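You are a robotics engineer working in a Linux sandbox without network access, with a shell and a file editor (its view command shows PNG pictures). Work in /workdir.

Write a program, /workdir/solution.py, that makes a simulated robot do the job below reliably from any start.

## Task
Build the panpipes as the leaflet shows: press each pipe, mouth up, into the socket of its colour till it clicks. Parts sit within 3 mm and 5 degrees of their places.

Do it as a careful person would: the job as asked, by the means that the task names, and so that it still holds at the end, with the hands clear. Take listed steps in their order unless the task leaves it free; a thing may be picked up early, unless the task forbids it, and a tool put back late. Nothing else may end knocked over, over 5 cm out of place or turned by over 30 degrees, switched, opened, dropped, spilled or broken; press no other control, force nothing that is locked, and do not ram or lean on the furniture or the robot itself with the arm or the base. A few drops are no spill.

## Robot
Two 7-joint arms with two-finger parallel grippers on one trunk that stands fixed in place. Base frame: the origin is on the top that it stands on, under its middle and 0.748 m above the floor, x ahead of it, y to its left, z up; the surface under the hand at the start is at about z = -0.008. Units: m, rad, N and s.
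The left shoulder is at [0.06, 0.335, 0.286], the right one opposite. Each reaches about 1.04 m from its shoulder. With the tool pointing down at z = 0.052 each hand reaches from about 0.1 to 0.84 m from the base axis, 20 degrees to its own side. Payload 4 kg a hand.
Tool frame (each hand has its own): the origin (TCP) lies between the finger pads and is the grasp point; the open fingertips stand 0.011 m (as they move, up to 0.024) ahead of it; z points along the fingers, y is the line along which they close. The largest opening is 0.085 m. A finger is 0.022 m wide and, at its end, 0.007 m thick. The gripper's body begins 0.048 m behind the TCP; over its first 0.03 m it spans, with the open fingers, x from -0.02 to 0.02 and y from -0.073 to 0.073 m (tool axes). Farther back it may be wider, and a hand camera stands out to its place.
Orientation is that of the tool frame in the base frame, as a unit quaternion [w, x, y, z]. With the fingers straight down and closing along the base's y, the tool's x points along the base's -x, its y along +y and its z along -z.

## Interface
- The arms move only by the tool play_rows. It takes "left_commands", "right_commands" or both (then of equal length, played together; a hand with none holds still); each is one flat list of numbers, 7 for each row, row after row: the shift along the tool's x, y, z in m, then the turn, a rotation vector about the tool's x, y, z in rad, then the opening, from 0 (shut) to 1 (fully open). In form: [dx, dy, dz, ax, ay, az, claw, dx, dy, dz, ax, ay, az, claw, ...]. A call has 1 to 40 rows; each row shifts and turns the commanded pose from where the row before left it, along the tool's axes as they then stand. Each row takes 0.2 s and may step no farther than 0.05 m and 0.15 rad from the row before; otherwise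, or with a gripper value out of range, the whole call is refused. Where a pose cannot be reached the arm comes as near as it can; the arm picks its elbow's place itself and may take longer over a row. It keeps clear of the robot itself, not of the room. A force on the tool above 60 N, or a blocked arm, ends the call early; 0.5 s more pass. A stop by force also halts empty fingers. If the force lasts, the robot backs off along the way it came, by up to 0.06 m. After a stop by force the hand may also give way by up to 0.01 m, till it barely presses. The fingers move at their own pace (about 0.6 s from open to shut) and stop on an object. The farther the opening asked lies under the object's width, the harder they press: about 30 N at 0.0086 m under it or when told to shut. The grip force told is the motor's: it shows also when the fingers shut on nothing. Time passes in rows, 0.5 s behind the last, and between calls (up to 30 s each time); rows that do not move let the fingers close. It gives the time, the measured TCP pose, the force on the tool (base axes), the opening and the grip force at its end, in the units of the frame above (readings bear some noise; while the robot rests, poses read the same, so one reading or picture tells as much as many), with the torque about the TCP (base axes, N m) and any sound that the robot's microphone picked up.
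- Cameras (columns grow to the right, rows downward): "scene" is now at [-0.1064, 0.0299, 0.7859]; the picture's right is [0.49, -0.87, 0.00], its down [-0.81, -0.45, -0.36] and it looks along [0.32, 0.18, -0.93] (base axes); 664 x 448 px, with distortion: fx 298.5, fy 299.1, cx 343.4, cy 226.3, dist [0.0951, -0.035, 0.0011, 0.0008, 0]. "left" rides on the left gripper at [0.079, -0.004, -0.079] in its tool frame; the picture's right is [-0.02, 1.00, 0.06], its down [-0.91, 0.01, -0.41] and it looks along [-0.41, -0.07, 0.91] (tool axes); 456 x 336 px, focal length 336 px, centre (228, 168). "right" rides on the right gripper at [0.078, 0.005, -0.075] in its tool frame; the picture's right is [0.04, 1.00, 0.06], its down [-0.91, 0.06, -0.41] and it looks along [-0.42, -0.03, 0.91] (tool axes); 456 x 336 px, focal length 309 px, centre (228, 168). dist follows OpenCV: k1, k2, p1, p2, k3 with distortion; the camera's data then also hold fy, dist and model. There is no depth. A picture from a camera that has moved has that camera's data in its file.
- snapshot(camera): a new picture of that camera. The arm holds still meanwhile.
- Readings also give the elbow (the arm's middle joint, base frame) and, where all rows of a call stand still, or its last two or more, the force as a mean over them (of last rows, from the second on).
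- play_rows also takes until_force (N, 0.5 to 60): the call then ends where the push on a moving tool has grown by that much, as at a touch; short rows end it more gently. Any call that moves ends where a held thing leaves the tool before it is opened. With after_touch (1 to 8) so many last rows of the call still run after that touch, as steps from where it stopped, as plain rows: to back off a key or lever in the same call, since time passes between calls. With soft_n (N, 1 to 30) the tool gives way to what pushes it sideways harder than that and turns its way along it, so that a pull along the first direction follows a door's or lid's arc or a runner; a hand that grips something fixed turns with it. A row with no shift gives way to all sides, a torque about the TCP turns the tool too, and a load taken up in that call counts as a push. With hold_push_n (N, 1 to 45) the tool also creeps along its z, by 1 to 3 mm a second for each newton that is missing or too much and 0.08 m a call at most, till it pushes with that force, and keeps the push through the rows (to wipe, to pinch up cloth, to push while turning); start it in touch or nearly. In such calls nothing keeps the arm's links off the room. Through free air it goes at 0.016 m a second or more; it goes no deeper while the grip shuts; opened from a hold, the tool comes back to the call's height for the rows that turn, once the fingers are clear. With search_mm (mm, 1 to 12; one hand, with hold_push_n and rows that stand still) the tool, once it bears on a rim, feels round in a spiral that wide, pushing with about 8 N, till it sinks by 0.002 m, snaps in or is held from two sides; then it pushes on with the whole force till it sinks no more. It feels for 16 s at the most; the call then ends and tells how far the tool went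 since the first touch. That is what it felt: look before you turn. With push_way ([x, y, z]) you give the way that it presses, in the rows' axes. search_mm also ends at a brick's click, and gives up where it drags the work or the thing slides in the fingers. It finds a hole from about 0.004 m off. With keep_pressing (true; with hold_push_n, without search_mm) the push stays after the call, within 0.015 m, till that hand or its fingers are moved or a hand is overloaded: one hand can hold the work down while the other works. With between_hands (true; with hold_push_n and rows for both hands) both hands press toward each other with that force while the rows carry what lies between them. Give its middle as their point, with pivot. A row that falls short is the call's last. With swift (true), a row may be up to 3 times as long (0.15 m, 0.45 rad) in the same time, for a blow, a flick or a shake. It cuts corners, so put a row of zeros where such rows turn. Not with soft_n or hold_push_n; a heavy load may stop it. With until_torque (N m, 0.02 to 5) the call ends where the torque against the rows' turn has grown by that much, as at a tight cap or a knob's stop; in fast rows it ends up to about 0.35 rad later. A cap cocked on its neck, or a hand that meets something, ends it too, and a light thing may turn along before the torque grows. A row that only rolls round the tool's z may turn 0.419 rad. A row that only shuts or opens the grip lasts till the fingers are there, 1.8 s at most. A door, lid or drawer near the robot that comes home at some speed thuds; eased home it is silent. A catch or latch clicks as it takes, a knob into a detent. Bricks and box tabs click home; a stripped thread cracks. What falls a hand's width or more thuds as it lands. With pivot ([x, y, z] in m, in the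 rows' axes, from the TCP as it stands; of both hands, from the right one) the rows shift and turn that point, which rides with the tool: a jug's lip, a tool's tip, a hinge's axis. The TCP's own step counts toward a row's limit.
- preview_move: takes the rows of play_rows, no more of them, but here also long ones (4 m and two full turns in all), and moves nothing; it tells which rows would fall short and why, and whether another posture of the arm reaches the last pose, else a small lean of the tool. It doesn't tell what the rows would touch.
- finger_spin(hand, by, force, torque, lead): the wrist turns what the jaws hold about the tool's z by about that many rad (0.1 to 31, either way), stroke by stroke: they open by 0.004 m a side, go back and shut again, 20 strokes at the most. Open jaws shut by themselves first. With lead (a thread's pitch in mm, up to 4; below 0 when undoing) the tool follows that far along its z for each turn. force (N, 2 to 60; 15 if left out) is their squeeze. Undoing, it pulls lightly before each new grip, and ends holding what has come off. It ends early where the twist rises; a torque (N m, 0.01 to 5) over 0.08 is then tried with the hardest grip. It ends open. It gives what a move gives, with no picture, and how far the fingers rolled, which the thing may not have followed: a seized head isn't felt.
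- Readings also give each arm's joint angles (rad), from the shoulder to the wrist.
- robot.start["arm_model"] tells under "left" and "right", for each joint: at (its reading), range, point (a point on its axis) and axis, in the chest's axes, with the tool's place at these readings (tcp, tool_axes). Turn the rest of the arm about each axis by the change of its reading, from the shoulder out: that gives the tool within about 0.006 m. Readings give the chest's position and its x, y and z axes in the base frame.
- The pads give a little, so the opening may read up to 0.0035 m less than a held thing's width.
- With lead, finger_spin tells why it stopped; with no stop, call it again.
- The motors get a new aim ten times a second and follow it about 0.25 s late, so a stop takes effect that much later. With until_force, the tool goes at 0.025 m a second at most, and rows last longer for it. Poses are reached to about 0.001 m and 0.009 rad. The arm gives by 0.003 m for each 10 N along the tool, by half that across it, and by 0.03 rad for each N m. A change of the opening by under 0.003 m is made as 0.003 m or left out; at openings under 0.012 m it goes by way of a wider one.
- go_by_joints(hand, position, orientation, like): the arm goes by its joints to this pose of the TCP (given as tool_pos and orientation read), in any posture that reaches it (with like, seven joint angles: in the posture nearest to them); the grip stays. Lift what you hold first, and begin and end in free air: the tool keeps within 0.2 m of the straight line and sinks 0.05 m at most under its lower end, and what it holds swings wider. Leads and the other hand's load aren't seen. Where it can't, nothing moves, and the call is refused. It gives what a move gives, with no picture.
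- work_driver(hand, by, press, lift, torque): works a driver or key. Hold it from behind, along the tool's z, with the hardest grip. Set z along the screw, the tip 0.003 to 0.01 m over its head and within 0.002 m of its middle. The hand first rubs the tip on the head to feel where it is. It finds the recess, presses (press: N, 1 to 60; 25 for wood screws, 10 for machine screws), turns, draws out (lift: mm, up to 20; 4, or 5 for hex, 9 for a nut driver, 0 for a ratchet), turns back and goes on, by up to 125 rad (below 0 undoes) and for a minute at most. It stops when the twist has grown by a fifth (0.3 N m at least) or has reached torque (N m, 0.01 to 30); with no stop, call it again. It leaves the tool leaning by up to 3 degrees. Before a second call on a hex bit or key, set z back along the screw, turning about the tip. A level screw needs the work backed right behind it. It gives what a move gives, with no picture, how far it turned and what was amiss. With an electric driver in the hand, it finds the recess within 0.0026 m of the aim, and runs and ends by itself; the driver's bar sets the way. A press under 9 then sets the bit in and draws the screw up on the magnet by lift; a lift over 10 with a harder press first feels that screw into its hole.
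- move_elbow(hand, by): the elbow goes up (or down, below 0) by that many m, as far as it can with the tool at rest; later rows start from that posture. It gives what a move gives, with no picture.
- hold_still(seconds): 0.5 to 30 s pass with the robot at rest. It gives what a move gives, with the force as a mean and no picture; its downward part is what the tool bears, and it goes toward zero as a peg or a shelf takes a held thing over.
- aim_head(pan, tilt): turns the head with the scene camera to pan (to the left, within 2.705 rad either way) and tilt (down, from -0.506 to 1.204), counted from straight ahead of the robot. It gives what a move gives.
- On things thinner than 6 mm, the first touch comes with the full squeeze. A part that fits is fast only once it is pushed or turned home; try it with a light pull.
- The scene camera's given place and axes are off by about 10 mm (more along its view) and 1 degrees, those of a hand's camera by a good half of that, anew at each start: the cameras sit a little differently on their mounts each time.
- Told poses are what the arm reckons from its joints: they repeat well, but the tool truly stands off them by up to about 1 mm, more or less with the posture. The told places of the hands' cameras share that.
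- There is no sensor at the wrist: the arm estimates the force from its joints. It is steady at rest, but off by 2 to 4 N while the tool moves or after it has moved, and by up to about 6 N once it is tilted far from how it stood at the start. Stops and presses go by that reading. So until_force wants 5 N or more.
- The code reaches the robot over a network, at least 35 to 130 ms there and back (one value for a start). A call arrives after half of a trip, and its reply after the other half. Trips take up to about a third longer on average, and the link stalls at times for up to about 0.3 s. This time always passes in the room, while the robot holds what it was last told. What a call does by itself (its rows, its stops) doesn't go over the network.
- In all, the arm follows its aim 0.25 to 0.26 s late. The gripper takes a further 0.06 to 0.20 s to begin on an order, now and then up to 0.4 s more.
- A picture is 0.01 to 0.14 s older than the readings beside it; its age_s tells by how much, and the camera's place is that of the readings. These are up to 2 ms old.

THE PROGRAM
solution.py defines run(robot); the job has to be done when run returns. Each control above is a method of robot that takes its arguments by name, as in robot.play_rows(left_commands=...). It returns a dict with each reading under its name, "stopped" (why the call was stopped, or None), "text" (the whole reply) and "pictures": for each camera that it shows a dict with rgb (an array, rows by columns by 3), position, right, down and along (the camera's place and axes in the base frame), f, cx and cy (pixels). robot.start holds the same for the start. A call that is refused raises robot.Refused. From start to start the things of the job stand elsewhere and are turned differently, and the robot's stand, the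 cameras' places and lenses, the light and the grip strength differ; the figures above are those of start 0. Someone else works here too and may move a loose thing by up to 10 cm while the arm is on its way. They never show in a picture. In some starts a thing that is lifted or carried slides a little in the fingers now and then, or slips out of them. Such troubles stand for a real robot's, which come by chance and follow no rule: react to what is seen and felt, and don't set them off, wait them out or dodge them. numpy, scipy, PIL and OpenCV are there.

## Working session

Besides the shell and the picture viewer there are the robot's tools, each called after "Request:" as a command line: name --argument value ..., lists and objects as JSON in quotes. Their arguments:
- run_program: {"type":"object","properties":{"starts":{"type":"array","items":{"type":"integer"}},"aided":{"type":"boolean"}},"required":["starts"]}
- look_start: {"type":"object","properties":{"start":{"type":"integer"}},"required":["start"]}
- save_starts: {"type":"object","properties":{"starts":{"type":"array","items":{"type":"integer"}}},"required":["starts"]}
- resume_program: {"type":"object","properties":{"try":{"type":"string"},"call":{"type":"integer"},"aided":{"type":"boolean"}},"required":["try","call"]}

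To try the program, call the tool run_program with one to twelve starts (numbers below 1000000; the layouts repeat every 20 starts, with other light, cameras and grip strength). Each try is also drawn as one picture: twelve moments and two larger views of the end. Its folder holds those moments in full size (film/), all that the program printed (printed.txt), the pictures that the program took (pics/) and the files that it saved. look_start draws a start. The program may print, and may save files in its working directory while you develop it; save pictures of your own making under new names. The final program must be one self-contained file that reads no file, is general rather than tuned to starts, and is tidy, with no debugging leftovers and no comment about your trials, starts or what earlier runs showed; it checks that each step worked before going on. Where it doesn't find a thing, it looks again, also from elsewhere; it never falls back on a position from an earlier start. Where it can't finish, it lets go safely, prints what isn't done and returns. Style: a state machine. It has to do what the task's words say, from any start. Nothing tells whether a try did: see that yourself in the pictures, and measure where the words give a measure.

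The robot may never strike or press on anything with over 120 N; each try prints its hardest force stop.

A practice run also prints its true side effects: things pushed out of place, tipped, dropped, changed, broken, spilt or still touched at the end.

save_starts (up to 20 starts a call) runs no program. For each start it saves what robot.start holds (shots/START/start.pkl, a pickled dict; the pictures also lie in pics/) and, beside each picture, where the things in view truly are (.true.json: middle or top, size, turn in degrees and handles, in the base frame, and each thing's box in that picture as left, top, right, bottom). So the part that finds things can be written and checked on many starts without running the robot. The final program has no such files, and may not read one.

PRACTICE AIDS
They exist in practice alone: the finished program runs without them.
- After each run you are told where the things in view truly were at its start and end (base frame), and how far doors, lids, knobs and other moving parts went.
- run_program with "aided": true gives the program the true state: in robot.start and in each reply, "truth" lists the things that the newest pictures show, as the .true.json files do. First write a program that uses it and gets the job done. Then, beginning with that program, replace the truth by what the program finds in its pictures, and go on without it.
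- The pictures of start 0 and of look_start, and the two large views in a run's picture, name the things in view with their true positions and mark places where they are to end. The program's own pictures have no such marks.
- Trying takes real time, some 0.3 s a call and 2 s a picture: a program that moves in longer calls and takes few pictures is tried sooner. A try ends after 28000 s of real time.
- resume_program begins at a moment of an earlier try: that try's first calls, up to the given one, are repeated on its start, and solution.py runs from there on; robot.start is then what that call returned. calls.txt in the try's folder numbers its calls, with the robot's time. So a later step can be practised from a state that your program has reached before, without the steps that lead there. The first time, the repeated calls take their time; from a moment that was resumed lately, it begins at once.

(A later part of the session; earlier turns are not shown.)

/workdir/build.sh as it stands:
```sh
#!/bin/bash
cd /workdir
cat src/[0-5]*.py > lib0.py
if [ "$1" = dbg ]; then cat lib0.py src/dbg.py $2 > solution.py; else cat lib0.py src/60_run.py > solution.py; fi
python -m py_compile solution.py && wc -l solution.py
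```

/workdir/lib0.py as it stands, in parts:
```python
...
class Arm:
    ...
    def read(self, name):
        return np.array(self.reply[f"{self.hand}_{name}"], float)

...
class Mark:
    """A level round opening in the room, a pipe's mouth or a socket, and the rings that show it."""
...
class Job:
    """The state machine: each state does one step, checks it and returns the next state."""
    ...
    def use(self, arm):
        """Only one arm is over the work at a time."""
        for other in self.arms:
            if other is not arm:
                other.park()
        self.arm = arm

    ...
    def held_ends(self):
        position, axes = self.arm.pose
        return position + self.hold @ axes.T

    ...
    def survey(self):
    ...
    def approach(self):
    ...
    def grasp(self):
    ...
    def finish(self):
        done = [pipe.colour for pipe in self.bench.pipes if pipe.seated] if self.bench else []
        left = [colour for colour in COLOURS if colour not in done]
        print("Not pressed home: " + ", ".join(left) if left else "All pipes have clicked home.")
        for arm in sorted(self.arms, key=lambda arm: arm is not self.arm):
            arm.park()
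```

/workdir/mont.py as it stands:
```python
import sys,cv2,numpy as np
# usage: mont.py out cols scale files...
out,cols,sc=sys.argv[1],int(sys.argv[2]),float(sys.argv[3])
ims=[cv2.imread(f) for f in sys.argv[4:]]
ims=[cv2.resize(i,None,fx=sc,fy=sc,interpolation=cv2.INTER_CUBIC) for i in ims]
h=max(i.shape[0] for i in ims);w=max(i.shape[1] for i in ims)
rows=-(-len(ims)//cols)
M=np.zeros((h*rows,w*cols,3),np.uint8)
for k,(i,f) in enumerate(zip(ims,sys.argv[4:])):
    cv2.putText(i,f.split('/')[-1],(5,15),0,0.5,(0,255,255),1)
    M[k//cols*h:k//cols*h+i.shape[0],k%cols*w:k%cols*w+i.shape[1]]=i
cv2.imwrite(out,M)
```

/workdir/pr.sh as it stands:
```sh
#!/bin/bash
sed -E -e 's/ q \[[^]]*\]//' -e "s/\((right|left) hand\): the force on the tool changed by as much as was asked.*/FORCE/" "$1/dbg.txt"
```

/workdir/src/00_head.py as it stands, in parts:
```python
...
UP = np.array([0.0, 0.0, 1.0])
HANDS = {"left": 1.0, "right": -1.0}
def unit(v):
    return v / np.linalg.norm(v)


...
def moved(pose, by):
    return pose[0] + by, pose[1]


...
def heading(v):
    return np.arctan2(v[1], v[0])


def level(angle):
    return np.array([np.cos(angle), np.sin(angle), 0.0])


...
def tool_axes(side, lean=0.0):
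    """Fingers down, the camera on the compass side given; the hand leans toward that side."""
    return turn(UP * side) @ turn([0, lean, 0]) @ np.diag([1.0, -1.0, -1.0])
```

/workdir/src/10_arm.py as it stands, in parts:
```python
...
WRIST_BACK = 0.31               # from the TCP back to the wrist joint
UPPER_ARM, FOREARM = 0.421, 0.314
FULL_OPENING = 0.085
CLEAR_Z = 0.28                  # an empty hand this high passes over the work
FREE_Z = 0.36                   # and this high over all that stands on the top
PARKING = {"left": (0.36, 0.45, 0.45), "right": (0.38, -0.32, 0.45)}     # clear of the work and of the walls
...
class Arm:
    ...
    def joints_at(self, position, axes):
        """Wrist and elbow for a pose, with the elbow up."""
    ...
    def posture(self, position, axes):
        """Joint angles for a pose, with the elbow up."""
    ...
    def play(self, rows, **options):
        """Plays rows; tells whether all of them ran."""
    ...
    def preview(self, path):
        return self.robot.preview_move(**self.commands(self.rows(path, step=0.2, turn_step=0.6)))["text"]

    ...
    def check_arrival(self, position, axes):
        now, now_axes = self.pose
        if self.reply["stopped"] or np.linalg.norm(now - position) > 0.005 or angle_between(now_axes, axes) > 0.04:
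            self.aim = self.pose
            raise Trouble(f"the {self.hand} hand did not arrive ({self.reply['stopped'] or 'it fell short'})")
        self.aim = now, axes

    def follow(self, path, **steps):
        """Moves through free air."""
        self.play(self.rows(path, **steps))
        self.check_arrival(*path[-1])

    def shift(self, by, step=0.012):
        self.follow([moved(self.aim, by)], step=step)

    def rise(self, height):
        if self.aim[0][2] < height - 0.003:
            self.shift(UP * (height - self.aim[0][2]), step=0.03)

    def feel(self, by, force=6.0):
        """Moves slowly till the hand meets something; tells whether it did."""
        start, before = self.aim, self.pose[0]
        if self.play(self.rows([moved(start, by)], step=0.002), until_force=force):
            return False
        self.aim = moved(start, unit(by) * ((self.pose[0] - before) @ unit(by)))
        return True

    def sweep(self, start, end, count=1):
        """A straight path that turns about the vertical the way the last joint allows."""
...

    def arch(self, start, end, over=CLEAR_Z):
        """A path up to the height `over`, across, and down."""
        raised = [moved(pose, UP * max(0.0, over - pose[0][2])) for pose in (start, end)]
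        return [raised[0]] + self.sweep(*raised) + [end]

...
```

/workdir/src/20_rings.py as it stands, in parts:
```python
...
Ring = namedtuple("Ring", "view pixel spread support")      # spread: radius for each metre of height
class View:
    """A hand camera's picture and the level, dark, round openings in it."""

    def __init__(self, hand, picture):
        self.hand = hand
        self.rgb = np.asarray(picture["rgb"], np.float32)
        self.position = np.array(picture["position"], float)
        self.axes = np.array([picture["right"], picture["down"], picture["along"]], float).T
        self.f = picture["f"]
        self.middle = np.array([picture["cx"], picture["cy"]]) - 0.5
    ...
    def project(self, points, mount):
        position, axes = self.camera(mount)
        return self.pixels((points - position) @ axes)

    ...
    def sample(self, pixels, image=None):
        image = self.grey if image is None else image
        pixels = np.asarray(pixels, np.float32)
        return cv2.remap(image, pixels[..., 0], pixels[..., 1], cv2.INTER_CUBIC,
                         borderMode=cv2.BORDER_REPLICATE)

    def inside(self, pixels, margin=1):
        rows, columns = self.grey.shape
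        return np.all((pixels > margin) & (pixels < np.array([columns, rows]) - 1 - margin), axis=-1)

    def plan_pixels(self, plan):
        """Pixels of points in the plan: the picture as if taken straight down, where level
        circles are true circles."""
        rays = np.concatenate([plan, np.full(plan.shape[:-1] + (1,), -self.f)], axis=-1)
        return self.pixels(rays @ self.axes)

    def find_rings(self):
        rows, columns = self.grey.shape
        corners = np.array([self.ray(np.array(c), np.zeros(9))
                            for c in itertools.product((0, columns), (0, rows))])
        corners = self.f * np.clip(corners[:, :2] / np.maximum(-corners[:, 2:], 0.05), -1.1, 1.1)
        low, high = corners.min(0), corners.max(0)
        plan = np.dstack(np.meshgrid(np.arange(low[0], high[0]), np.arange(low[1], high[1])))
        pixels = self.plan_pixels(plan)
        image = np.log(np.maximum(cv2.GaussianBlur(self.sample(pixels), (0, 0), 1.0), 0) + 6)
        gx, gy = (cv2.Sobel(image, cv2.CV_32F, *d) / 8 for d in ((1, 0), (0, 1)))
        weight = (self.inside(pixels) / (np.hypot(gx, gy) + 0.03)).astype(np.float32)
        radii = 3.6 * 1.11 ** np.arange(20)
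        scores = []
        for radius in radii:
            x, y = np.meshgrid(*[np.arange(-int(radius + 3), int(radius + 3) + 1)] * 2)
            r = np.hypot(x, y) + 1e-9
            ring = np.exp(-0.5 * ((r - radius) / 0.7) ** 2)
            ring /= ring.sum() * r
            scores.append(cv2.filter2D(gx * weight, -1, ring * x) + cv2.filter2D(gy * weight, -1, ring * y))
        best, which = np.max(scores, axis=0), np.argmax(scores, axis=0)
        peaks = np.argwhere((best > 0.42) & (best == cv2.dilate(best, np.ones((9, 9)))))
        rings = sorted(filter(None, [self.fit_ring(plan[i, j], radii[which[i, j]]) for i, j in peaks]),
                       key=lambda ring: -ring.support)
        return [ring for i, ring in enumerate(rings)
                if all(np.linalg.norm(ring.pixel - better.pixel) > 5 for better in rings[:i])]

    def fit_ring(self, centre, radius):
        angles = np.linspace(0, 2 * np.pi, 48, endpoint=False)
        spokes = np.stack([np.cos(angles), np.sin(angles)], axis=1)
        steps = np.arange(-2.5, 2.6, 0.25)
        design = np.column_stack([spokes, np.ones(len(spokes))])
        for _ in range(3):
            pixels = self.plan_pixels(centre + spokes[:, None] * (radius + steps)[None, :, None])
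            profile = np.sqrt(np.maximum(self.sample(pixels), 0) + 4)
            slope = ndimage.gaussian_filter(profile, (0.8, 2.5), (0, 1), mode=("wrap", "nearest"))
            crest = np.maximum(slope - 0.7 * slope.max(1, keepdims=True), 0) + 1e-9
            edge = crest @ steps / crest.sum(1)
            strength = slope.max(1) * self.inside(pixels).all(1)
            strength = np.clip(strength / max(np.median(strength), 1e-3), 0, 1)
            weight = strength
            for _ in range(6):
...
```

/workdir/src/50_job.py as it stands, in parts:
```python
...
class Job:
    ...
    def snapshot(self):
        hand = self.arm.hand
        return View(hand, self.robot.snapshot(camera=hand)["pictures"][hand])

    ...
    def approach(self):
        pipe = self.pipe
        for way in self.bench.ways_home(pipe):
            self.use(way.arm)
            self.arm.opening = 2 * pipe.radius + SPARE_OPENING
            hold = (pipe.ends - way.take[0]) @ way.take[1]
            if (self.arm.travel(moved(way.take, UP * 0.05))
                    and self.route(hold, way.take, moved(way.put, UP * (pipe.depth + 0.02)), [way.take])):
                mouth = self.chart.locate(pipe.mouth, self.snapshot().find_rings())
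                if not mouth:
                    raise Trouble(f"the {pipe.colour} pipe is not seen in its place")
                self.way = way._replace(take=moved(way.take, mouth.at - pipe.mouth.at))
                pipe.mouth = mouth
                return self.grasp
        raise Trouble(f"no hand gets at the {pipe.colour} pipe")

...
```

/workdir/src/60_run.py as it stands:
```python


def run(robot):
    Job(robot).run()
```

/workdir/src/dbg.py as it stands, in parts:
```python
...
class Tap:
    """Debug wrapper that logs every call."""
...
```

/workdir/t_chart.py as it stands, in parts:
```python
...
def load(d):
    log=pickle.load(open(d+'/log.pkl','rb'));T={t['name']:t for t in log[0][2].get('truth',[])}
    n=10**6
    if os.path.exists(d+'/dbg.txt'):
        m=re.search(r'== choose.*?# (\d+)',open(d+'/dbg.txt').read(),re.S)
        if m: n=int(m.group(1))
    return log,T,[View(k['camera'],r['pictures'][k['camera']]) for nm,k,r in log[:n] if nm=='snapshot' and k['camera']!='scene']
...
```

```bash
cd /workdir; ls runs/012_start10 runs/012_start10/pics | head -60; fs=""; for s in 10 13 5 8 9; do f=$(ls runs/012_start$s/pics/*.png | tail -1); fs="$fs $f"; done; echo $fs; python mont.py /tmp/m.png 3 1.3 $fs
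```

```text
runs/012_start10:
calls.txt
dbg.txt
film
film.png
log.pkl
pics
printed.txt
solution.py

runs/012_start10/pics:
000_left.json
000_left.png
000_right.json
000_right.png
000_scene.json
000_scene.png
006_left.json
006_left.png
010_left.json
010_left.png
013_left.json
013_left.png
017_left.json
017_left.png
020_left.json
020_left.png
024_left.json
024_left.png
027_left.json
027_left.png
031_left.json
031_left.png
034_left.json
034_left.png
038_left.json
038_left.png
042_left.json
042_left.png
046_left.json
046_left.png
049_left.json
049_left.png
053_left.json
053_left.png
059_right.json
059_right.png
062_right.json
062_right.png
066_right.json
066_right.png
069_right.json
069_right.png
073_right.json
073_right.png
077_right.json
077_right.png
080_right.json
080_right.png
084_right.json
runs/012_start10/pics/112_right.png runs/012_start13/pics/175_right.png runs/012_start5/pics/114_right.png runs/012_start8/pics/114_right.png runs/012_start9/pics/112_right.png
```

View /tmp/m.png

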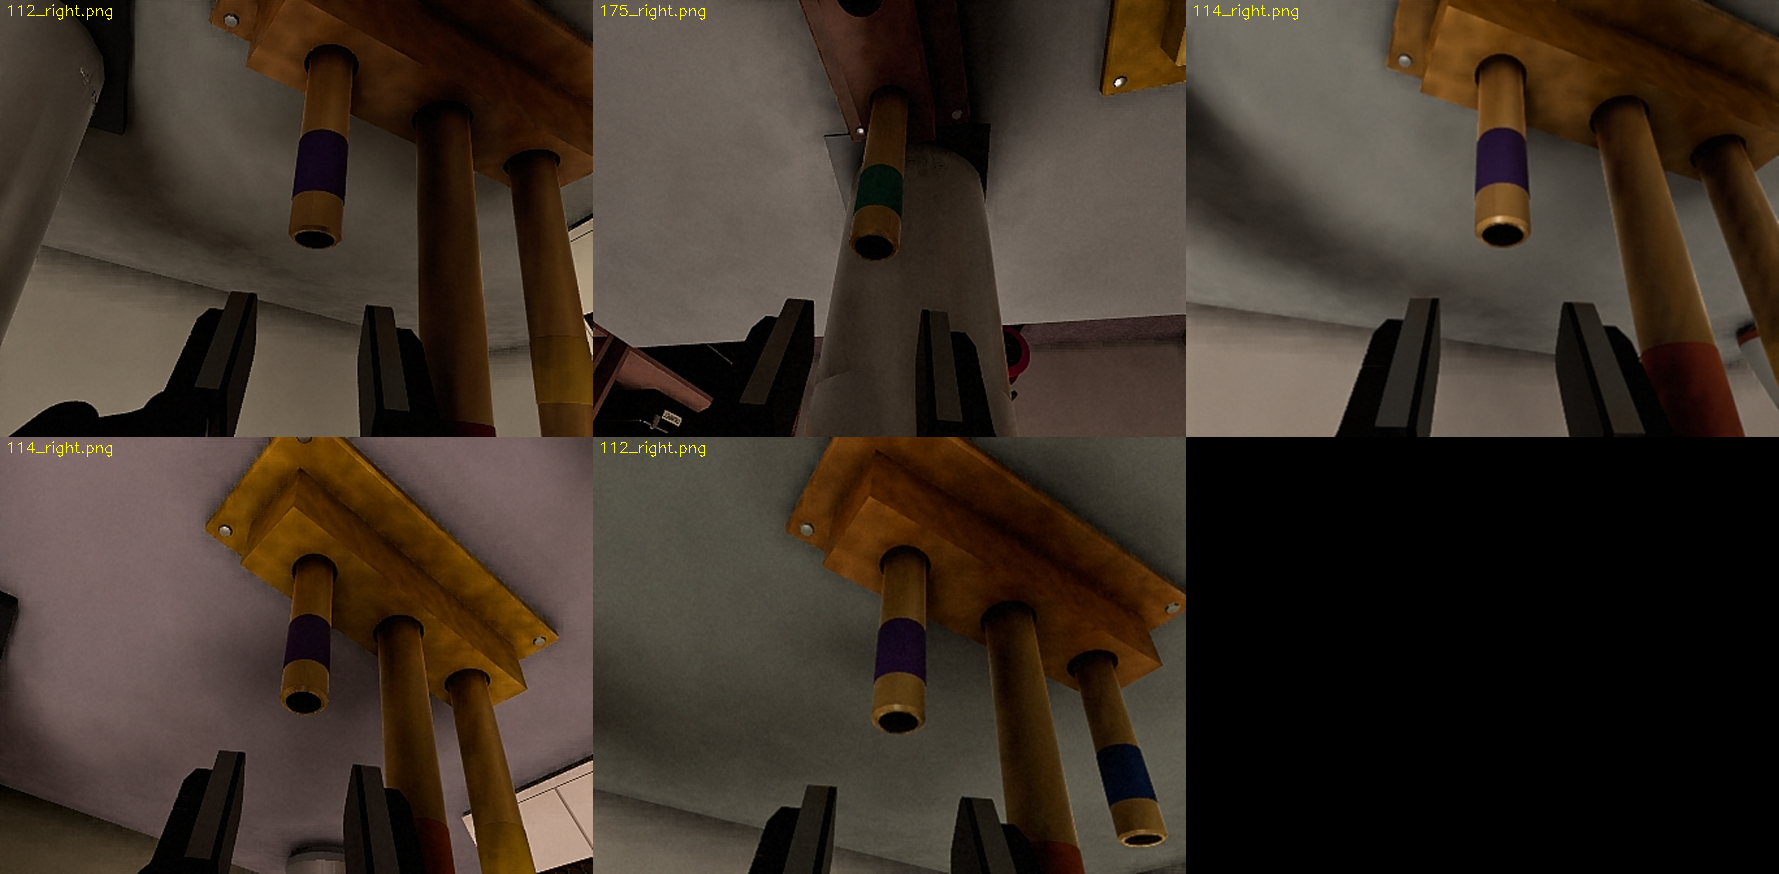

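```bash
cd /workdir; grep -h TRUTH runs/012_start7/dbg.txt runs/012_start13/dbg.txt | cut -c1-200; ./pr.sh runs/012_start7 | tail -22 | cut -c1-260
```

```text
TRUTH grasp purple [0.234, -0.147, 0.061] tilt 1 [0.011, 0.11] in hand [ 8.6 -0.7 45.4] believed [ 9.   0.  44.8] len 98.7/99.0 home [ 0.2385 -0.0045  0.2046]
TRUTH carry purple [0.239, -0.006, 0.195] tilt 0 [0.145, 0.245] in hand [ 8.6 -0.  45.9] believed [ 9.   0.  44.8] len 98.7/99.0 home [ 0.2385 -0.0045  0.2046]
TRUTH press purple [0.239, -0.005, 0.154] tilt 0 [0.105, 0.204] in hand [21.6  0.7 94.9]  len 98.7/99.0 home [ 0.2385 -0.0045  0.2046]
TRUTH grasp blue [0.323, 0.277, 0.066] tilt 0 [0.011, 0.121] in hand [ 0.6  0.6 47.6] believed [-0.2  0.  47.4] len 109.5/110.0 home [0.2377 0.0157 0.2046]
TRUTH carry blue [0.238, 0.015, 0.19] tilt 0 [0.135, 0.245] in hand [ 0.5 -0.6 48.5] believed [-0.2  0.  47.4] len 109.5/110.0 home [0.2377 0.0157 0.2046]
TRUTH press blue [0.238, 0.015, 0.149] tilt 0 [0.094, 0.204] in hand [ 0.1 -0.4 98.9]  len 109.5/110.0 home [0.2377 0.0157 0.2046]
TRUTH grasp teal [0.216, 0.272, 0.072] tilt 0 [0.011, 0.133] in hand [ 0.  -0.2 54.7] believed [-0.5  0.  53.8] len 121.9/123.0 home [0.2368 0.0369 0.2046]
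TRUTH carry teal [0.237, 0.037, 0.182] tilt 0 [0.121, 0.243] in hand [ 0.2  0.4 55.9] believed [-0.5  0.  53.8] len 121.9/123.0 home [0.2368 0.0369 0.2046]
TRUTH press teal [0.237, 0.036, 0.143] tilt 0 [0.081, 0.204] in hand [ -1.8   0.7 105.6]  len 121.9/123.0 home [0.2368 0.0369 0.2046]
TRUTH grasp green [0.27, 0.275, 0.079] tilt 0 [0.011, 0.147] in hand [ 8.   0.7 64.1] believed [ 7.1  0.  63.5] len 135.6/136.0 home [0.2359 0.0588 0.2046]
TRUTH carry green [0.234, 0.059, 0.178] tilt 0 [0.11, 0.246] in hand [ 7.8  0.7 63.9] believed [ 7.1  0.  63.5] len 135.6/136.0 home [0.2359 0.0588 0.2046]
TRUTH press green [0.236, 0.058, 0.136] tilt 0 [0.068, 0.204] in hand [ 13.6   0.6 113.8]  len 135.6/136.0 home [0.2359 0.0588 0.2046]
TRUTH grasp yellow [0.341, -0.143, 0.083] tilt 0 [0.011, 0.155] in hand [-0.8 -0.4 65.9] believed [ 0.1  0.  65. ] len 143.1/144.0 home [0.235  0.0815 0.2046]
TRUTH carry yellow [0.235, 0.08, 0.175] tilt 0 [0.103, 0.247] in hand [-0.4  0.7 66. ] believed [ 0.1  0.  65. ] len 143.1/144.0 home [0.235  0.0815 0.2046]
TRUTH press yellow [0.236, 0.081, 0.132] tilt 0 [0.06, 0.204] in hand [ -1.4   0.6 115.9]  len 143.1/144.0 home [0.235  0.0815 0.2046]
TRUTH grasp orange [0.287, -0.145, 0.091] tilt 0 [0.011, 0.171] in hand [-1.5  0.6 73.5] believed [-0.7  0.  72.7] len 159.6/160.0 home [0.2339 0.1052 0.2046]
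TRUTH grasp purple [0.205, -0.083, 0.057] tilt 0 [0.01, 0.103] in hand [ 6.6 -0.6 43.7] believed [ 7.3  0.  42.8] len 91.8/93.0 home [0.1935 0.0637 0.191 ]
TRUTH carry purple [0.194, 0.063, 0.185] tilt 0 [0.138, 0.231] in hand [ 6.7  0.4 44. ] believed [ 7.3  0.  42.8] len 91.8/93.0 home [0.1935 0.0637 0.191 ]
TRUTH press purple [0.194, 0.063, 0.144] tilt 0 [0.098, 0.19] in hand [18.9  0.4 92. ]  len 91.8/93.0 home [0.1935 0.0637 0.191 ]
TRUTH grasp blue [0.205, 0.34, 0.062] tilt 0 [0.01, 0.113] in hand [-3.8  0.6 48.7] believed [-4.   0.  47.8] len 102.0/103.0 home [0.1912 0.0825 0.191 ]
TRUTH carry blue [0.192, 0.082, 0.181] tilt 0 [0.129, 0.232] in hand [-4.   0.3 48.9] believed [-4.   0.  47.8] len 102.0/103.0 home [0.1912 0.0825 0.191 ]
TRUTH press blue [0.192, 0.082, 0.139] tilt 0 [0.087, 0.19] in hand [-11.4   0.2  94. ]  len 102.0/103.0 home [0.1912 0.0825 0.191 ]
 # 230 320.5 play r [0.2354, 0.0818, 0.1977] F [-2.0, -4.1, 39.6] T [0.0, 0.17, 0.09] w 0.0188 23.7 el -0.190  ['heard: snap']
 # 231 322.1 play r [0.2351, 0.082, 0.198] F [1.4, 0.5, 1.4] T [0.26, -0.07, -0.07] w 0.0188 23.2 el -0.187  
 # 232 323.1 play r [0.2351, 0.0819, 0.197] F [0.0, -0.3, -0.6] T [0.07, -0.13, 0.0] w 0.0327 0.1 el -0.185  
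 # 233 324.7 play r [0.2352, 0.0822, 0.2479] F [-1.2, -0.8, -0.3] T [0.16, -0.18, -0.05] w 0.0327 0.1 el -0.203  
 # 234 snap right
TRUTH press yellow [0.236, 0.081, 0.132] tilt 0 [0.06, 0.204] in hand [ -1.4   0.6 115.9]  len 143.1/144.0 home [0.235  0.0815 0.2046]
== choose yellow
== approach orange
 # 236 328.1 play r [0.287, -0.145, 0.2137] F [0.5, 0.4, 0.2] T [-0.17, 0.02, 0.05] w 0.0327 0.1 el -0.314  
 # 238 snap right
== grasp orange
 # 239 329.9 play r [0.2877, -0.1436, 0.2026] F [-0.8, -0.2, 0.2] T [0.02, -0.17, 0.05] w 0.0327 0.0 el -0.309  
 # 240 334.3 play r [0.2878, -0.1434, 0.1645] F [0.0, -0.5, 1.2] T [0.06, -0.11, 0.08] w 0.0327 0.0 el -0.293 {'until_force': 8} 
 # 241 335.5 play r [0.2877, -0.1434, 0.1645] F [-0.1, -0.4, 1.4] T [0.04, -0.11, 0.07] w 0.0201 24.0 el -0.293  
 # 242 snap right
TRUTH grasp orange [0.287, -0.145, 0.091] tilt 0 [0.011, 0.171] in hand [-1.5  0.6 73.5] believed [-0.7  0.  72.7] len 159.6/160.0 home [0.2339 0.1052 0.2046]
== carry orange
 # 244 340.8 play r [0.2985, 0.099, 0.2384] F [-1.1, 0.0, -0.3] T [0.04, -0.21, -0.04] w 0.0 19.3 el -0.179  ['stopped in row 24 (right hand): the held thing left the tool; the commanded pose is now the measured one']
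== recover orange
== finish 
 # 245 342.4 play r [0.298, 0.0991, 0.3602] F [-0.3, 1.5, -1.4] T [-0.2, -0.1, -0.13] w 0.0 18.9 el -0.194  
 # 246 345.3 go_b r [0.3794, -0.3205, 0.4499] F [1.2, 0.0, -0.1] T [-0.04, 0.06, 0.02] w 0.0 19.8 el -0.335  
```

```bash
cd /workdir; ./pr.sh runs/012_start13 | sed -n '/== approach blue/,$p' | cut -c1-230
```

```text
== approach blue
 # 115 preview right hand would fall short: row 4 (row 4: joint 4 at its end (1 is at the shoulder); short by 0.019 m and 0.087 rad; another posture of the arm reaches the last pose)
 # 116 167.3 play r [0.193, 0.0683, 0.3593] F [0.1, 0.2, -1.7] T [-0.09, 0.11, 0.0] w 0.0292 0.0 el -0.127  
 # 117 go_by_joints REFUSED it found no way there; nothing moved
 # 118 preview right hand would fall short: row 5 (row 5: joint 4, 6 at its end (1 is at the shoulder); short by 0.032 m and 0.209 rad; another posture of the arm reaches the last pose)
 # 119 go_by_joints REFUSED it found no way there; nothing moved
 # 121 171.4 play r [0.203, 0.3393, 0.16] F [-0.2, -0.2, 0.2] T [0.09, 0.01, -0.03] w 0.0292 0.0 el 0.041  
 # 123 snap right
== grasp blue
 # 124 173.5 play r [0.2014, 0.3394, 0.1458] F [0.3, 0.7, 0.7] T [-0.06, 0.11, 0.08] w 0.0292 0.1 el 0.043  
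 # 125 177.9 play r [0.2027, 0.3393, 0.1096] F [-0.1, 0.0, 1.8] T [-0.02, -0.02, 0.08] w 0.0292 0.1 el 0.049 {'until_force': 8} 
 # 126 179.1 play r [0.2026, 0.3394, 0.1108] F [-0.1, 0.3, 1.5] T [-0.01, 0.0, -0.04] w 0.0156 38.9 el 0.049  
 # 127 snap right
TRUTH grasp blue [0.205, 0.34, 0.062] tilt 0 [0.01, 0.113] in hand [-3.8  0.6 48.7] believed [-4.   0.  47.8] len 102.0/103.0 home [0.1912 0.0825 0.191 ]
== carry blue
 # 129 186.2 play r [0.1922, 0.0797, 0.23] F [0.6, 0.4, -1.6] T [-0.02, 0.23, 0.03] w 0.0156 38.9 el -0.181  
 # 130 snap right
TRUTH carry blue [0.192, 0.082, 0.181] tilt 0 [0.129, 0.232] in hand [-4.   0.3 48.9] believed [-4.   0.  47.8] len 102.0/103.0 home [0.1912 0.0825 0.191 ]
== insert blue
 # 131 187.4 play r [0.1914, 0.0806, 0.2159] F [0.1, 0.3, 0.8] T [-0.03, 0.14, 0.09] w 0.0156 38.9 el -0.173  
 # 132 191.5 play r [0.1914, 0.081, 0.189] F [-0.2, -0.6, 0.9] T [0.09, 0.03, 0.13] w 0.0156 38.4 el -0.158 {'until_force': 6.0} ["stopped in row 17 FORCE
== press blue
 # 133 192.5 play r [0.1916, 0.0814, 0.1889] F [-0.5, -2.9, 8.8] T [-0.06, 0.09, 0.09] w 0.0156 38.4 el -0.157  
 # 134 193.4 play r [0.1919, 0.0815, 0.189] F [-0.9, -2.6, 12.5] T [-0.05, 0.16, 0.1] w 0.0156 38.9 el -0.157  
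 # 135 194.3 play r [0.1919, 0.0817, 0.1889] F [-1.1, -2.2, 15.8] T [-0.01, 0.15, 0.09] w 0.0156 39.1 el -0.158  
 # 136 195.1 play r [0.1917, 0.0818, 0.1888] F [-0.5, -2.3, 17.4] T [-0.02, 0.1, 0.08] w 0.0156 39.0 el -0.159  
 # 137 195.9 play r [0.1917, 0.0819, 0.1887] F [-0.9, -1.9, 20.5] T [0.02, 0.12, 0.09] w 0.0156 39.2 el -0.159  
 # 138 196.7 play r [0.1918, 0.0819, 0.1887] F [-1.3, -3.4, 24.6] T [0.02, 0.12, 0.11] w 0.0156 38.7 el -0.160  
 # 139 197.5 play r [0.1915, 0.0821, 0.1877] F [0.3, -3.2, 26.6] T [0.1, 0.18, 0.06] w 0.0156 38.7 el -0.160  
 # 140 198.4 play r [0.1915, 0.082, 0.1864] F [0.0, -2.1, 28.6] T [0.15, 0.18, 0.06] w 0.0156 38.8 el -0.160  
 # 141 199.2 play r [0.1914, 0.0809, 0.1828] F [0.0, -1.2, 25.1] T [0.01, 0.26, 0.14] w 0.0156 38.5 el -0.159  ['heard: snap']
 # 142 200.4 play r [0.1915, 0.0814, 0.1831] F [0.5, 0.3, 0.9] T [0.13, 0.26, 0.03] w 0.0156 38.4 el -0.155  
 # 143 201.4 play r [0.1916, 0.0814, 0.183] F [0.2, 0.3, 0.0] T [-0.04, 0.21, -0.03] w 0.03 0.0 el -0.153  
 # 144 203.1 play r [0.1919, 0.0809, 0.2337] F [-0.7, 0.9, -1.4] T [-0.19, 0.11, -0.21] w 0.03 0.0 el -0.182  
 # 145 snap right
TRUTH press blue [0.192, 0.082, 0.139] tilt 0 [0.087, 0.19] in hand [-11.4   0.2  94. ]  len 102.0/103.0 home [0.1912 0.0825 0.191 ]
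== choose blue
== approach teal
 # 147 208.4 play r [0.1604, 0.3328, 0.1731] F [-1.4, 1.1, -1.5] T [-0.13, 0.19, 0.09] w 0.03 0.0 el 0.045  
 # 149 snap right
== recover teal
== finish 
 # 150 211.3 play r [0.1604, 0.3327, 0.2868] F [-0.7, 1.0, -0.3] T [-0.17, 0.12, 0.15] w 0.03 0.0 el 0.038  ['right hand out of reach, approached as far as the arm can: row 5 (row 5: joint 4 at its end (1 is at the shoulder); shor
```

```bash
cd /workdir; ls runs/011_start4; for s in 4 6 12; do echo "--- $s"; grep -h -i "truth\|left the tool" runs/011_start$s/dbg.txt runs/011_start$s/printed.txt 2>/dev/null | cut -c1-170; done
```

```text
calls.txt
dbg.txt
film
film.png
log.pkl
pics
printed.txt
solution.py
--- 4
TRUTH grasp purple [0.264, -0.206, 0.055] tilt 0 [0.006, 0.105] in hand [ 0.1  0.3 41.9] believed [-0.3  0.  42.2] len 98.3/98.0 home [ 0.2445 -0.0646  0.1979]
TRUTH carry purple [0.244, -0.065, 0.192] tilt 0 [0.143, 0.241] in hand [ 0.4  0.2 41.4] believed [-0.3  0.  42.2] len 98.3/98.0 home [ 0.2445 -0.0646  0.1979]
TRUTH release purple [0.245, -0.065, 0.148] tilt 0 [0.099, 0.197] in hand [  0.2  -0.8 102. ]  len 98.3/98.0 home [ 0.2445 -0.0646  0.1979]
TRUTH grasp blue [0.229, 0.217, 0.061] tilt 0 [0.006, 0.116] in hand [-0.8  0.1 47.6] believed [-0.3  0.  47.8] len 109.0/109.0 home [ 0.2404 -0.0449  0.1979]
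TRUTH carry blue [0.24, -0.044, 0.184] tilt 0 [0.129, 0.238] in hand [ 0.3 -0.8 49.7] believed [-0.3  0.  47.8] len 109.0/109.0 home [ 0.2404 -0.0449  0.1979]
TRUTH release blue [0.24, -0.044, 0.143] tilt 0 [0.088, 0.197] in hand [  0.   -0.8 110.4]  len 109.0/109.0 home [ 0.2404 -0.0449  0.1979]
TRUTH grasp teal [0.177, 0.204, 0.067] tilt 0 [0.006, 0.128] in hand [-1.   0.7 53. ] believed [-1.1  0.  53.3] len 121.2/121.0 home [ 0.2362 -0.0245  0.1979]
TRUTH carry teal [0.236, -0.024, 0.181] tilt 0 [0.12, 0.242] in hand [-0.2 -1.2 52.9] believed [-1.1  0.  53.3] len 121.2/121.0 home [ 0.2362 -0.0245  0.1979]
TRUTH release teal [0.236, -0.024, 0.137] tilt 0 [0.076, 0.197] in hand [ -0.5  -0.8 112.9]  len 121.2/121.0 home [ 0.2362 -0.0245  0.1979]
TRUTH grasp green [0.281, 0.227, 0.074] tilt 0 [0.006, 0.141] in hand [ 0.5 -0.8 60. ] believed [ 0.6  0.  60.7] len 135.0/135.0 home [ 0.2317 -0.0033  0.1979]
 # 179 229.3 play l [0.2384, 0.0352, 0.3436] F [0.5, 3.9, -0.1] T [-0.49, 0.14, -0.01] w 0.0 51.3 el 0.315 q [0.45, 0.12, -0.65, 1.64, 0.08, 1.41, 0.09]  ['heard: thud', 
carry: the left hand did not arrive (stopped in row 12 (left hand): the held thing left the tool; the commanded pose is now the measured one)
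--- 6
TRUTH grasp purple [0.248, 0.222, 0.059] tilt 0 [0.012, 0.107] in hand [-1.1  0.4 39.5] believed [-1.1  0.  39.6] len 94.8/95.0 home [ 0.2166 -0.0519  0.1955]
 # 109 115.5 play r [0.2485, 0.2219, 0.1463] F [0.1, 0.6, -1.0] T [-0.1, -0.11, -0.07] w 0.0 38.9 el -0.045 q [1.31, 0.78, 0.13, 1.22, -0.1, 1.15, -1.87]  ['stopped in ro
carry: the right hand did not arrive (stopped in row 5 (right hand): the held thing left the tool; the commanded pose is now the measured one)
--- 12
TRUTH grasp purple [0.105, -0.222, 0.061] tilt 0 [0.01, 0.111] in hand [18.6 -0.2 41.5] believed [19.1  0.  42. ] len 101.7/101.0 home [ 0.1238 -0.0825  0.2068]
TRUTH carry purple [0.125, -0.082, 0.199] tilt 0 [0.148, 0.25] in hand [18.8  0.1 41.5] believed [19.1  0.  42. ] len 101.7/101.0 home [ 0.1238 -0.0825  0.2068]
TRUTH release purple [0.123, -0.083, 0.156] tilt 0 [0.105, 0.206] in hand [54.5 -1.  89.8]  len 101.7/101.0 home [ 0.1238 -0.0825  0.2068]
TRUTH grasp blue [0.181, 0.196, 0.066] tilt 0 [0.01, 0.122] in hand [-0.6 -0.3 47. ] believed [-0.4  0.  48.9] len 112.8/112.0 home [ 0.1249 -0.0619  0.2068]
 # 128 156.3 play r [0.16, 0.0957, 0.3297] F [0.7, 0.3, -3.9] T [0.01, 0.39, 0.09] w 0.0 33.6 el -0.198 q [1.65, 0.31, 0.44, 1.43, -0.14, 1.42, -1.05]  ['heard: thud', 's
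carry: the right hand did not arrive (stopped in row 13 (right hand): the held thing left the tool; the commanded pose is now the measured one)
```

```bash
cd /workdir; python - <<'E'
import pickle
log=pickle.load(open('runs/011_start12/log.pkl','rb'))
for t in log[0][2]['truth']: print(t)
print(log[-1][2]['text'])
E
ls runs/011_start12/film
```

```text
{'name': 'red banded pipe', 'centre': [0.289, 0.189, 0.101], 'size': [0.021, 0.021, 0.182], 'yaw': -93.0, 'tilt': 0, 'foot_top_z': [0.01, 0.192]}
{'name': 'orange banded pipe', 'centre': [0.159, -0.225, 0.091], 'size': [0.02, 0.02, 0.163], 'yaw': -93.0, 'tilt': 0, 'foot_top_z': [0.01, 0.173]}
{'name': 'yellow banded pipe', 'centre': [0.213, -0.228, 0.083], 'size': [0.02, 0.02, 0.146], 'yaw': -93.0, 'tilt': 0, 'foot_top_z': [0.01, 0.156]}
{'name': 'green banded pipe', 'centre': [0.235, 0.192, 0.079], 'size': [0.019, 0.019, 0.139], 'yaw': -93.0, 'tilt': 0, 'foot_top_z': [0.01, 0.149]}
{'name': 'teal banded pipe', 'centre': [0.126, 0.197, 0.072], 'size': [0.018, 0.018, 0.125], 'yaw': -93.0, 'tilt': 0, 'foot_top_z': [0.01, 0.135]}
{'name': 'blue banded pipe', 'centre': [0.18, 0.195, 0.066], 'size': [0.017, 0.017, 0.112], 'yaw': -93.0, 'tilt': 0, 'foot_top_z': [0.01, 0.122]}
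{'name': 'purple banded pipe', 'centre': [0.105, -0.222, 0.06], 'size': [0.016, 0.016, 0.101], 'yaw': -93.0, 'tilt': 0, 'foot_top_z': [0.01, 0.111]}
{'name': 'leaflet', 'centre': [0.477, -0.069, 0.128], 'size': [0.412, 0.189, 0.261], 'yaw': -100.0, 'tilt': 0, 'foot_top_z': [-0.003, 0.258]}
{'name': 'washing-up liquid', 'centre': [0.439, 0.354, 0.11], 'size': [0.078, 0.05, 0.225], 'yaw': 2.0, 'tilt': 0, 'foot_top_z': [-0.003, 0.222]}
{'name': 'panpipe shoe', 'centre': [0.127, -0.013, 0.072], 'size': [0.16, 0.028, 0.112], 'yaw': -93.0, 'tilt': 0, 'foot_top_z': [0.016, 0.128]}
time_s: 163.2
left_tool_pos: [0.3401, 0.32, 0.4456]
left_orientation: [0.002, 0.922, -0.387, -0.001]
left_force: [-0.7, -0.9, -0.4]
left_ft_torque: [0.32, -0.14, 0.05]
left_grip_width: 0.0852
left_grasp_force: 0.1
left_joint angles: [0.126, -0.073, 0.086, 1.485, 0.005, 1.731, 0.757]
left_elbow: [0.031, 0.3389, 0.706]
right_tool_pos: [0.34, -0.32, 0.4454]
right_orientation: [-0.002, 0.922, 0.388, 0.001]
right_force: [0.4, 1.0, -2.3]
right_ft_torque: [0.11, 0.23, -0.08]
right_grip_width: 0.0
right_grasp_force: 33.6
right_joint angles: [0.12, -0.075, 0.086, 1.487, 0.002, 1.73, 0.761]
right_elbow: [0.0301, -0.3389, 0.705]
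chest position: [-0.0, -0.0001, 0.2858]
chest axes: [[1.0, 0.0, 0.0], [0.0, 1.0, 0.0], [0.0, 0.0, 1.0]]
head pan, tilt: [-0.031, 1.117]
00_0s.png
01_12s.png
02_29s.png
03_42s.png
04_55s.png
05_70s.png
06_88s.png
07_100s.png
08_113s.png
09_126s.png
10_151s.png
11_163s.png
```

```bash
cd /workdir; python - <<'E'
import re
p='src/20_rings.py'; s=open(p).read()
a=s.index('    def plan_pixels(self, plan):')
s=s[:a]+'''    def find_rings(self):
        rows, columns = self.grey.shape
        corners = np.array([self.ray(np.array(c), np.zeros(9)) for c in itertools.product((0, columns), (0, rows))])
        corners = self.f * np.clip(corners[:, :2] / np.maximum(-corners[:, 2:], 0.05), -1.1, 1.1)
        return Plan(self, self.f).rings(corners.min(0), corners.max(0))

    def rings_near(self, point):
        ray = unit(point - self.position)
        if ray[2] > -0.3 or not self.inside(self.project(point, np.zeros(9))):
            return []
        return Plan(self, -ray[2] * self.f).rings(self.f * ray[:2] - 70, self.f * ray[:2] + 70)


class Plan:
    """A view as if taken straight down, where level circles are true circles."""

    def __init__(self, view, f):
        self.view, self.f = view, f

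    def pixels(self, plan):
        rays = np.concatenate([plan, np.full(plan.shape[:-1] + (1,), -self.f)], axis=-1)
        return self.view.pixels(rays @ self.view.axes)

    def rings(self, low, high):
        """The dark round openings between two corners of the plan."""
        plan = np.dstack(np.meshgrid(np.arange(low[0], high[0]), np.arange(low[1], high[1])))
        pixels = self.pixels(plan)
        image = np.log(np.maximum(cv2.GaussianBlur(self.view.sample(pixels), (0, 0), 1.0), 0) + 6)
        gx, gy = (cv2.Sobel(image, cv2.CV_32F, *d) / 8 for d in ((1, 0), (0, 1)))
        weight = (self.view.inside(pixels) / (np.hypot(gx, gy) + 0.03)).astype(np.float32)
        radii = 3.6 * 1.11 ** np.arange(20)
        scores = []
        for radius in radii:
            x, y = np.meshgrid(*[np.arange(-int(radius + 3), int(radius + 3) + 1)] * 2)
            r = np.hypot(x, y) + 1e-9
            ring = np.exp(-0.5 * ((r - radius) / 0.7) ** 2)
            ring /= ring.sum() * r
            scores.append(cv2.filter2D(gx * weight, -1, ring * x) + cv2.filter2D(gy * weight, -1, ring * y))
        best, which = np.max(scores, axis=0), np.argmax(scores, axis=0)
        peaks = np.argwhere((best > 0.42) & (best == cv2.dilate(best, np.ones((9, 9)))))
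        rings = sorted(filter(None, [self.fit_ring(plan[i, j], radii[which[i, j]]) for i, j in peaks]),
                       key=lambda ring: -ring.support)
        return [ring for i, ring in enumerate(rings)
                if all(np.linalg.norm(ring.pixel - better.pixel) > 5 for better in rings[:i])]

    def fit_ring(self, centre, radius):
        view = self.view
        angles = np.linspace(0, 2 * np.pi, 48, endpoint=False)
        spokes = np.stack([np.cos(angles), np.sin(angles)], axis=1)
        steps = np.arange(-2.5, 2.6, 0.25)
        design = np.column_stack([spokes, np.ones(len(spokes))])
        for _ in range(3):
            pixels = self.pixels(centre + spokes[:, None] * (radius + steps)[None, :, None])
            profile = np.sqrt(np.maximum(view.sample(pixels), 0) + 4)
            slope = ndimage.gaussian_filter(profile, (0.8, 2.5), (0, 1), mode=("wrap", "nearest"))
            crest = np.maximum(slope - 0.7 * slope.max(1, keepdims=True), 0) + 1e-9
            edge = crest @ steps / crest.sum(1)
            strength = slope.max(1) * view.inside(pixels).all(1)
            strength = np.clip(strength / max(np.median(strength), 1e-3), 0, 1)
            weight = strength
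            for _ in range(6):
                fit = np.linalg.lstsq(design * weight[:, None], edge * weight, rcond=None)[0]
                miss = edge - design @ fit
                weight = strength / np.sqrt(1 + (miss / 0.35) ** 4)
            centre, radius = centre + fit[:2], radius + fit[2]
        support = np.mean((np.abs(miss) < 0.35 + 0.02 * radius) & (strength > 0.25))
        if support < 0.7 or radius < 3.4:
            return None
        hole, rim = (np.median(view.sample(self.pixels(centre + spokes[None] * r), view.rgb)[0], axis=0)
                     for r in (0.6 * radius, 1.12 * radius + 0.6))
        if rim[0] < 1.35 * hole[0] + 3:
            return None
        return Ring(view, self.pixels(centre), radius / self.f, support)
'''
s=s.replace('''"""A hand camera's picture and the level, dark, round openings in it."""''','''"""A hand camera's picture."""''')
open(p,'w').write(s)
p='src/30_chart.py'; s=open(p).read()
s='\n\n'+s.lstrip('\n')
open(p,'w').write(s)
p='src/50_job.py'; s=open(p).read()
s=s.replace("self.snapshot().find_rings())","self.snapshot().rings_near(pipe.mouth.at))")
open(p,'w').write(s)
E
./build.sh dbg
cat > t_near.py <<'E'
import pickle,sys,numpy as np,lib0 as L,glob
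np.set_printoptions(suppress=True,precision=4)
for d in sorted(glob.glob('runs/012*')):
    log=pickle.load(open(d+'/log.pkl','rb'))
    T={t['name']:t for t in log[0][2]['truth'] if 'banded' in t['name']}
    for i,(n,k,r) in enumerate(log):
        if n=='snapshot' and log[i-1][0]=='preview_move':
            h=k['camera']; v=L.View(h,r['pictures'][h]); p=np.array(r[h+'_tool_pos'])
            t=min(T.values(),key=lambda t:np.linalg.norm(p[:2]-t['centre'][:2])); m=np.append(t['centre'][:2],t['foot_top_z'][1])
            rs=v.rings_near(m)
            print(d,t['name'][:6],'angle %.0f'%np.degrees(np.arccos(-L.unit(m-v.position)[2])),[( (x.pixel-v.project(m,np.zeros(9))).round(0),round(x.spread*(v.position-m)[2]*1e3,1),round(x.support,2)) for x in rs])
E
OMP_NUM_THREADS=1 python t_near.py
```

```text
970 solution.pyTraceback (most recent call last):
  File "/workdir/t_near.py", line 8, in <module>
    h=k['camera']; v=L.View(h,r['pictures'][h]); p=np.array(r[h+'_tool_pos'])
                                                            ~^^^^^^^^^^^^^^^
KeyError: 'right_tool_pos'
```

```bash
cd /workdir; sed -i "s/p=np.array(r\[h+'_tool_pos'\])/p=np.array([x for _,_,x in log[:i] if h+'_tool_pos' in x][-1][h+'_tool_pos'])/" t_near.py; OMP_NUM_THREADS=1 python t_near.py
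```

```text
runs/012_start10 purple angle 67 [(array([-11., -10.]), np.float64(5.3), np.float64(1.0))]
runs/012_start13 purple angle 45 [(array([-4., -0.]), np.float64(5.6), np.float64(1.0))]
runs/012_start13 blue b angle 27 [(array([-6.,  2.]), np.float64(6.0), np.float64(0.92)), (array([ 53., -49.]), np.float64(1.8), np.float64(0.73))]
runs/012_start13 teal b angle 50 [(array([-5.,  3.]), np.float64(6.5), np.float64(1.0))]
runs/012_start5 purple angle 57 [(array([4., 6.]), np.float64(6.5), np.float64(1.0))]
runs/012_start7 purple angle 46 [(array([-11.,   3.]), np.float64(5.9), np.float64(1.0))]
runs/012_start7 blue b angle 34 [(array([ 3., -2.]), np.float64(5.5), np.float64(1.0))]
runs/012_start7 teal b angle 34 [(array([-10.,   5.]), np.float64(6.8), np.float64(1.0))]
runs/012_start7 green  angle 40 [(array([ 42., -40.]), np.float64(4.9), np.float64(1.0)), (array([ 4., -1.]), np.float64(6.3), np.float64(1.0))]
runs/012_start7 yellow angle 35 [(array([-10.,   3.]), np.float64(7.6), np.float64(1.0))]
runs/012_start7 orange angle 34 [(array([-42., -39.]), np.float64(4.5), np.float64(1.0)), (array([-13.,   5.]), np.float64(8.1), np.float64(0.98))]
runs/012_start8 purple angle 51 [(array([ 4., 10.]), np.float64(5.4), np.float64(1.0))]
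runs/012_start9 purple angle 57 [(array([21., 16.]), np.float64(5.8), np.float64(0.96))]
```

```bash
cd /workdir; python - <<'E'
p='src/10_arm.py'; s=open(p).read()
s=s.replace('''UPPER_ARM, FOREARM = 0.421, 0.314
''','''UPPER_ARM, FOREARM = 0.421, 0.314
LONGEST_SPAN = 0.715            # from the shoulder to the wrist
''')
a=s.index('    def rise(self, height):'); b=s.index('    def feel(')
s=s[:a]+s[b:]
a=s.index('    def arch(self')
s=s[:a]+'''    def ascent(self, pose, height):
        """A path up to a height: straight while the arm is long enough, then drawing back toward the shoulder."""
        wrist = self.joints_at(*pose)[0] - self.shoulder
        rise, out = max(0.0, height - pose[0][2]), np.linalg.norm(wrist[:2])
        straight = max(0.0, np.sqrt(max(0.0, LONGEST_SPAN ** 2 - out ** 2)) - wrist[2])
        if rise <= straight:
            return [moved(pose, UP * rise)]
        back = out - np.sqrt(LONGEST_SPAN ** 2 - (wrist[2] + rise) ** 2)
        return [moved(pose, UP * straight), moved(pose, UP * rise - back * level(heading(wrist)))]

    def arch(self, end, over):
        """A path up to the height `over`, across, and down."""
        up, down = self.ascent(self.aim, over), self.ascent(end, over)[::-1]
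        return up + self.sweep(up[-1], down[0]) + down[1:] + [end]

    def repose(self, position, axes):
        """Goes by the joints, high over the top, to a pose with the elbow up; tells whether there was a way."""
        if self.aim[0][2] < FREE_Z - 0.01:
            self.play(self.rows(self.ascent(self.aim, FREE_Z), step=0.03))
            self.aim = self.pose
        if self.aim[0][2] < CLEAR_Z:
            return False
        position, axes = self.ascent((position, axes), FREE_Z)[-1]
        quaternion = np.roll(Rotation.from_matrix(axes).as_quat(), 1)
        try:
            self.reply = self.robot.go_by_joints(hand=self.hand, position=position.tolist(),
                                                 orientation=quaternion.tolist(),
                                                 like=self.posture(position, axes).tolist())
        except self.robot.Refused:
            return False
        self.check_arrival(position, axes)
        return True

    def travel(self, pose, over=CLEAR_Z):
        """Takes the empty hand to a pose; tells whether the arm reaches it."""
        if HANDS[self.hand] * (self.read("elbow")[1] - self.shoulder[1]) > 0.045:
            self.reply = self.robot.move_elbow(hand=self.hand, by=0.1)
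        verdict = self.preview(self.arch(pose, over))
        if "another posture" in verdict and self.repose(*pose):
            verdict = self.preview(self.arch(pose, over))
        if "fall short" in verdict:
            return False
        self.follow(self.arch(pose, over))
        return True

    def grip(self, opening):
        self.opening = opening
        self.play(self.rows([self.aim]))

    def park(self):
        pose = np.array(PARKING[self.hand]), tool_axes(-0.8 * HANDS[self.hand])
        if np.linalg.norm(self.aim[0] - pose[0]) > 0.01 and not self.repose(*pose):
            self.follow(self.arch(pose, FREE_Z))
'''
open(p,'w').write(s)
E
cat > src/x_drop.py <<'E'

def run(robot):
    tap=Tap(robot); rng=np.random.default_rng(int(abs(robot.start['left_tool_pos'][0])*1e4)); rounds=[]
    pack=lambda v:dict(hand=v.hand,rgb=v.rgb.astype(np.uint8),position=v.position,right=v.axes[:,0],down=v.axes[:,1],along=v.axes[:,2],f=v.f,cx=v.middle[0]+.5,cy=v.middle[1]+.5)
    try:
        job=Job(tap); job.survey()
        rounds.append(dict(views=[pack(s[2]) for s in job.stations],mounts=job.chart.mounts,marks=[(m.at,m.radius) for m in job.chart.marks],truth=dict(tap.truth)))
        keep=rng.permutation(7)[:1]
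        for i,pipe in enumerate(job.bench.pipes):
            job.pipe=pipe
            for a in job.arms: a.clicked=False
            try:
                job.approach(); job.grasp()
                if i in keep:
                    st=job.carry
                    while st!=job.choose: st=st()
                    continue
                arm,axes=job.arm,job.way.put[1]
                route=job.route(job.hold,arm.aim,(pipe.socket.at+UP*0.02-axes@job.hold[1],axes))
                rows=arm.rows(route,step=0.014,turn_step=0.12); k=int(rng.uniform(0.1,1.0)*len(rows)); rows=rows[:k+3]
                for r in rows[k:]: r[6]=(2*pipe.radius+0.006)/FULL_OPENING
                arm.play(rows); print('drop',pipe.colour,k,arm.pose[0].round(3))
            except Trouble as e: print(pipe.colour,e)
            last=job.held_ends() if job.hold is not None else pipe.ends
            job.arm.grip(2*pipe.radius+0.014); job.arm.shift(UP*0.04); job.hold=None
            views=[]
            for arm,pose,_ in job.stations:
                job.use(arm); arm.opening=FULL_OPENING
                views.append(pack(job.snapshot()) if arm.travel(pose,0.25) else None)
            rounds.append(dict(views=views,pipe=i,last=last,seated=[p.seated for p in job.bench.pipes],truth=dict(tap.truth)))
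            t=tap.truth[pipe.colour+' banded pipe']; print('  ->',t['centre'],t['tilt'],t['yaw'])
            pipe.mouth=Mark(np.append(t['centre'][:2],t['foot_top_z'][1]),pipe.mouth.radius,[])
        job.finish()
    finally:
        pickle.dump((robot.start,rounds),open('rounds.pkl','wb'))
E
./build.sh dbg src/x_drop.py
```

```text
1011 solution.py
```

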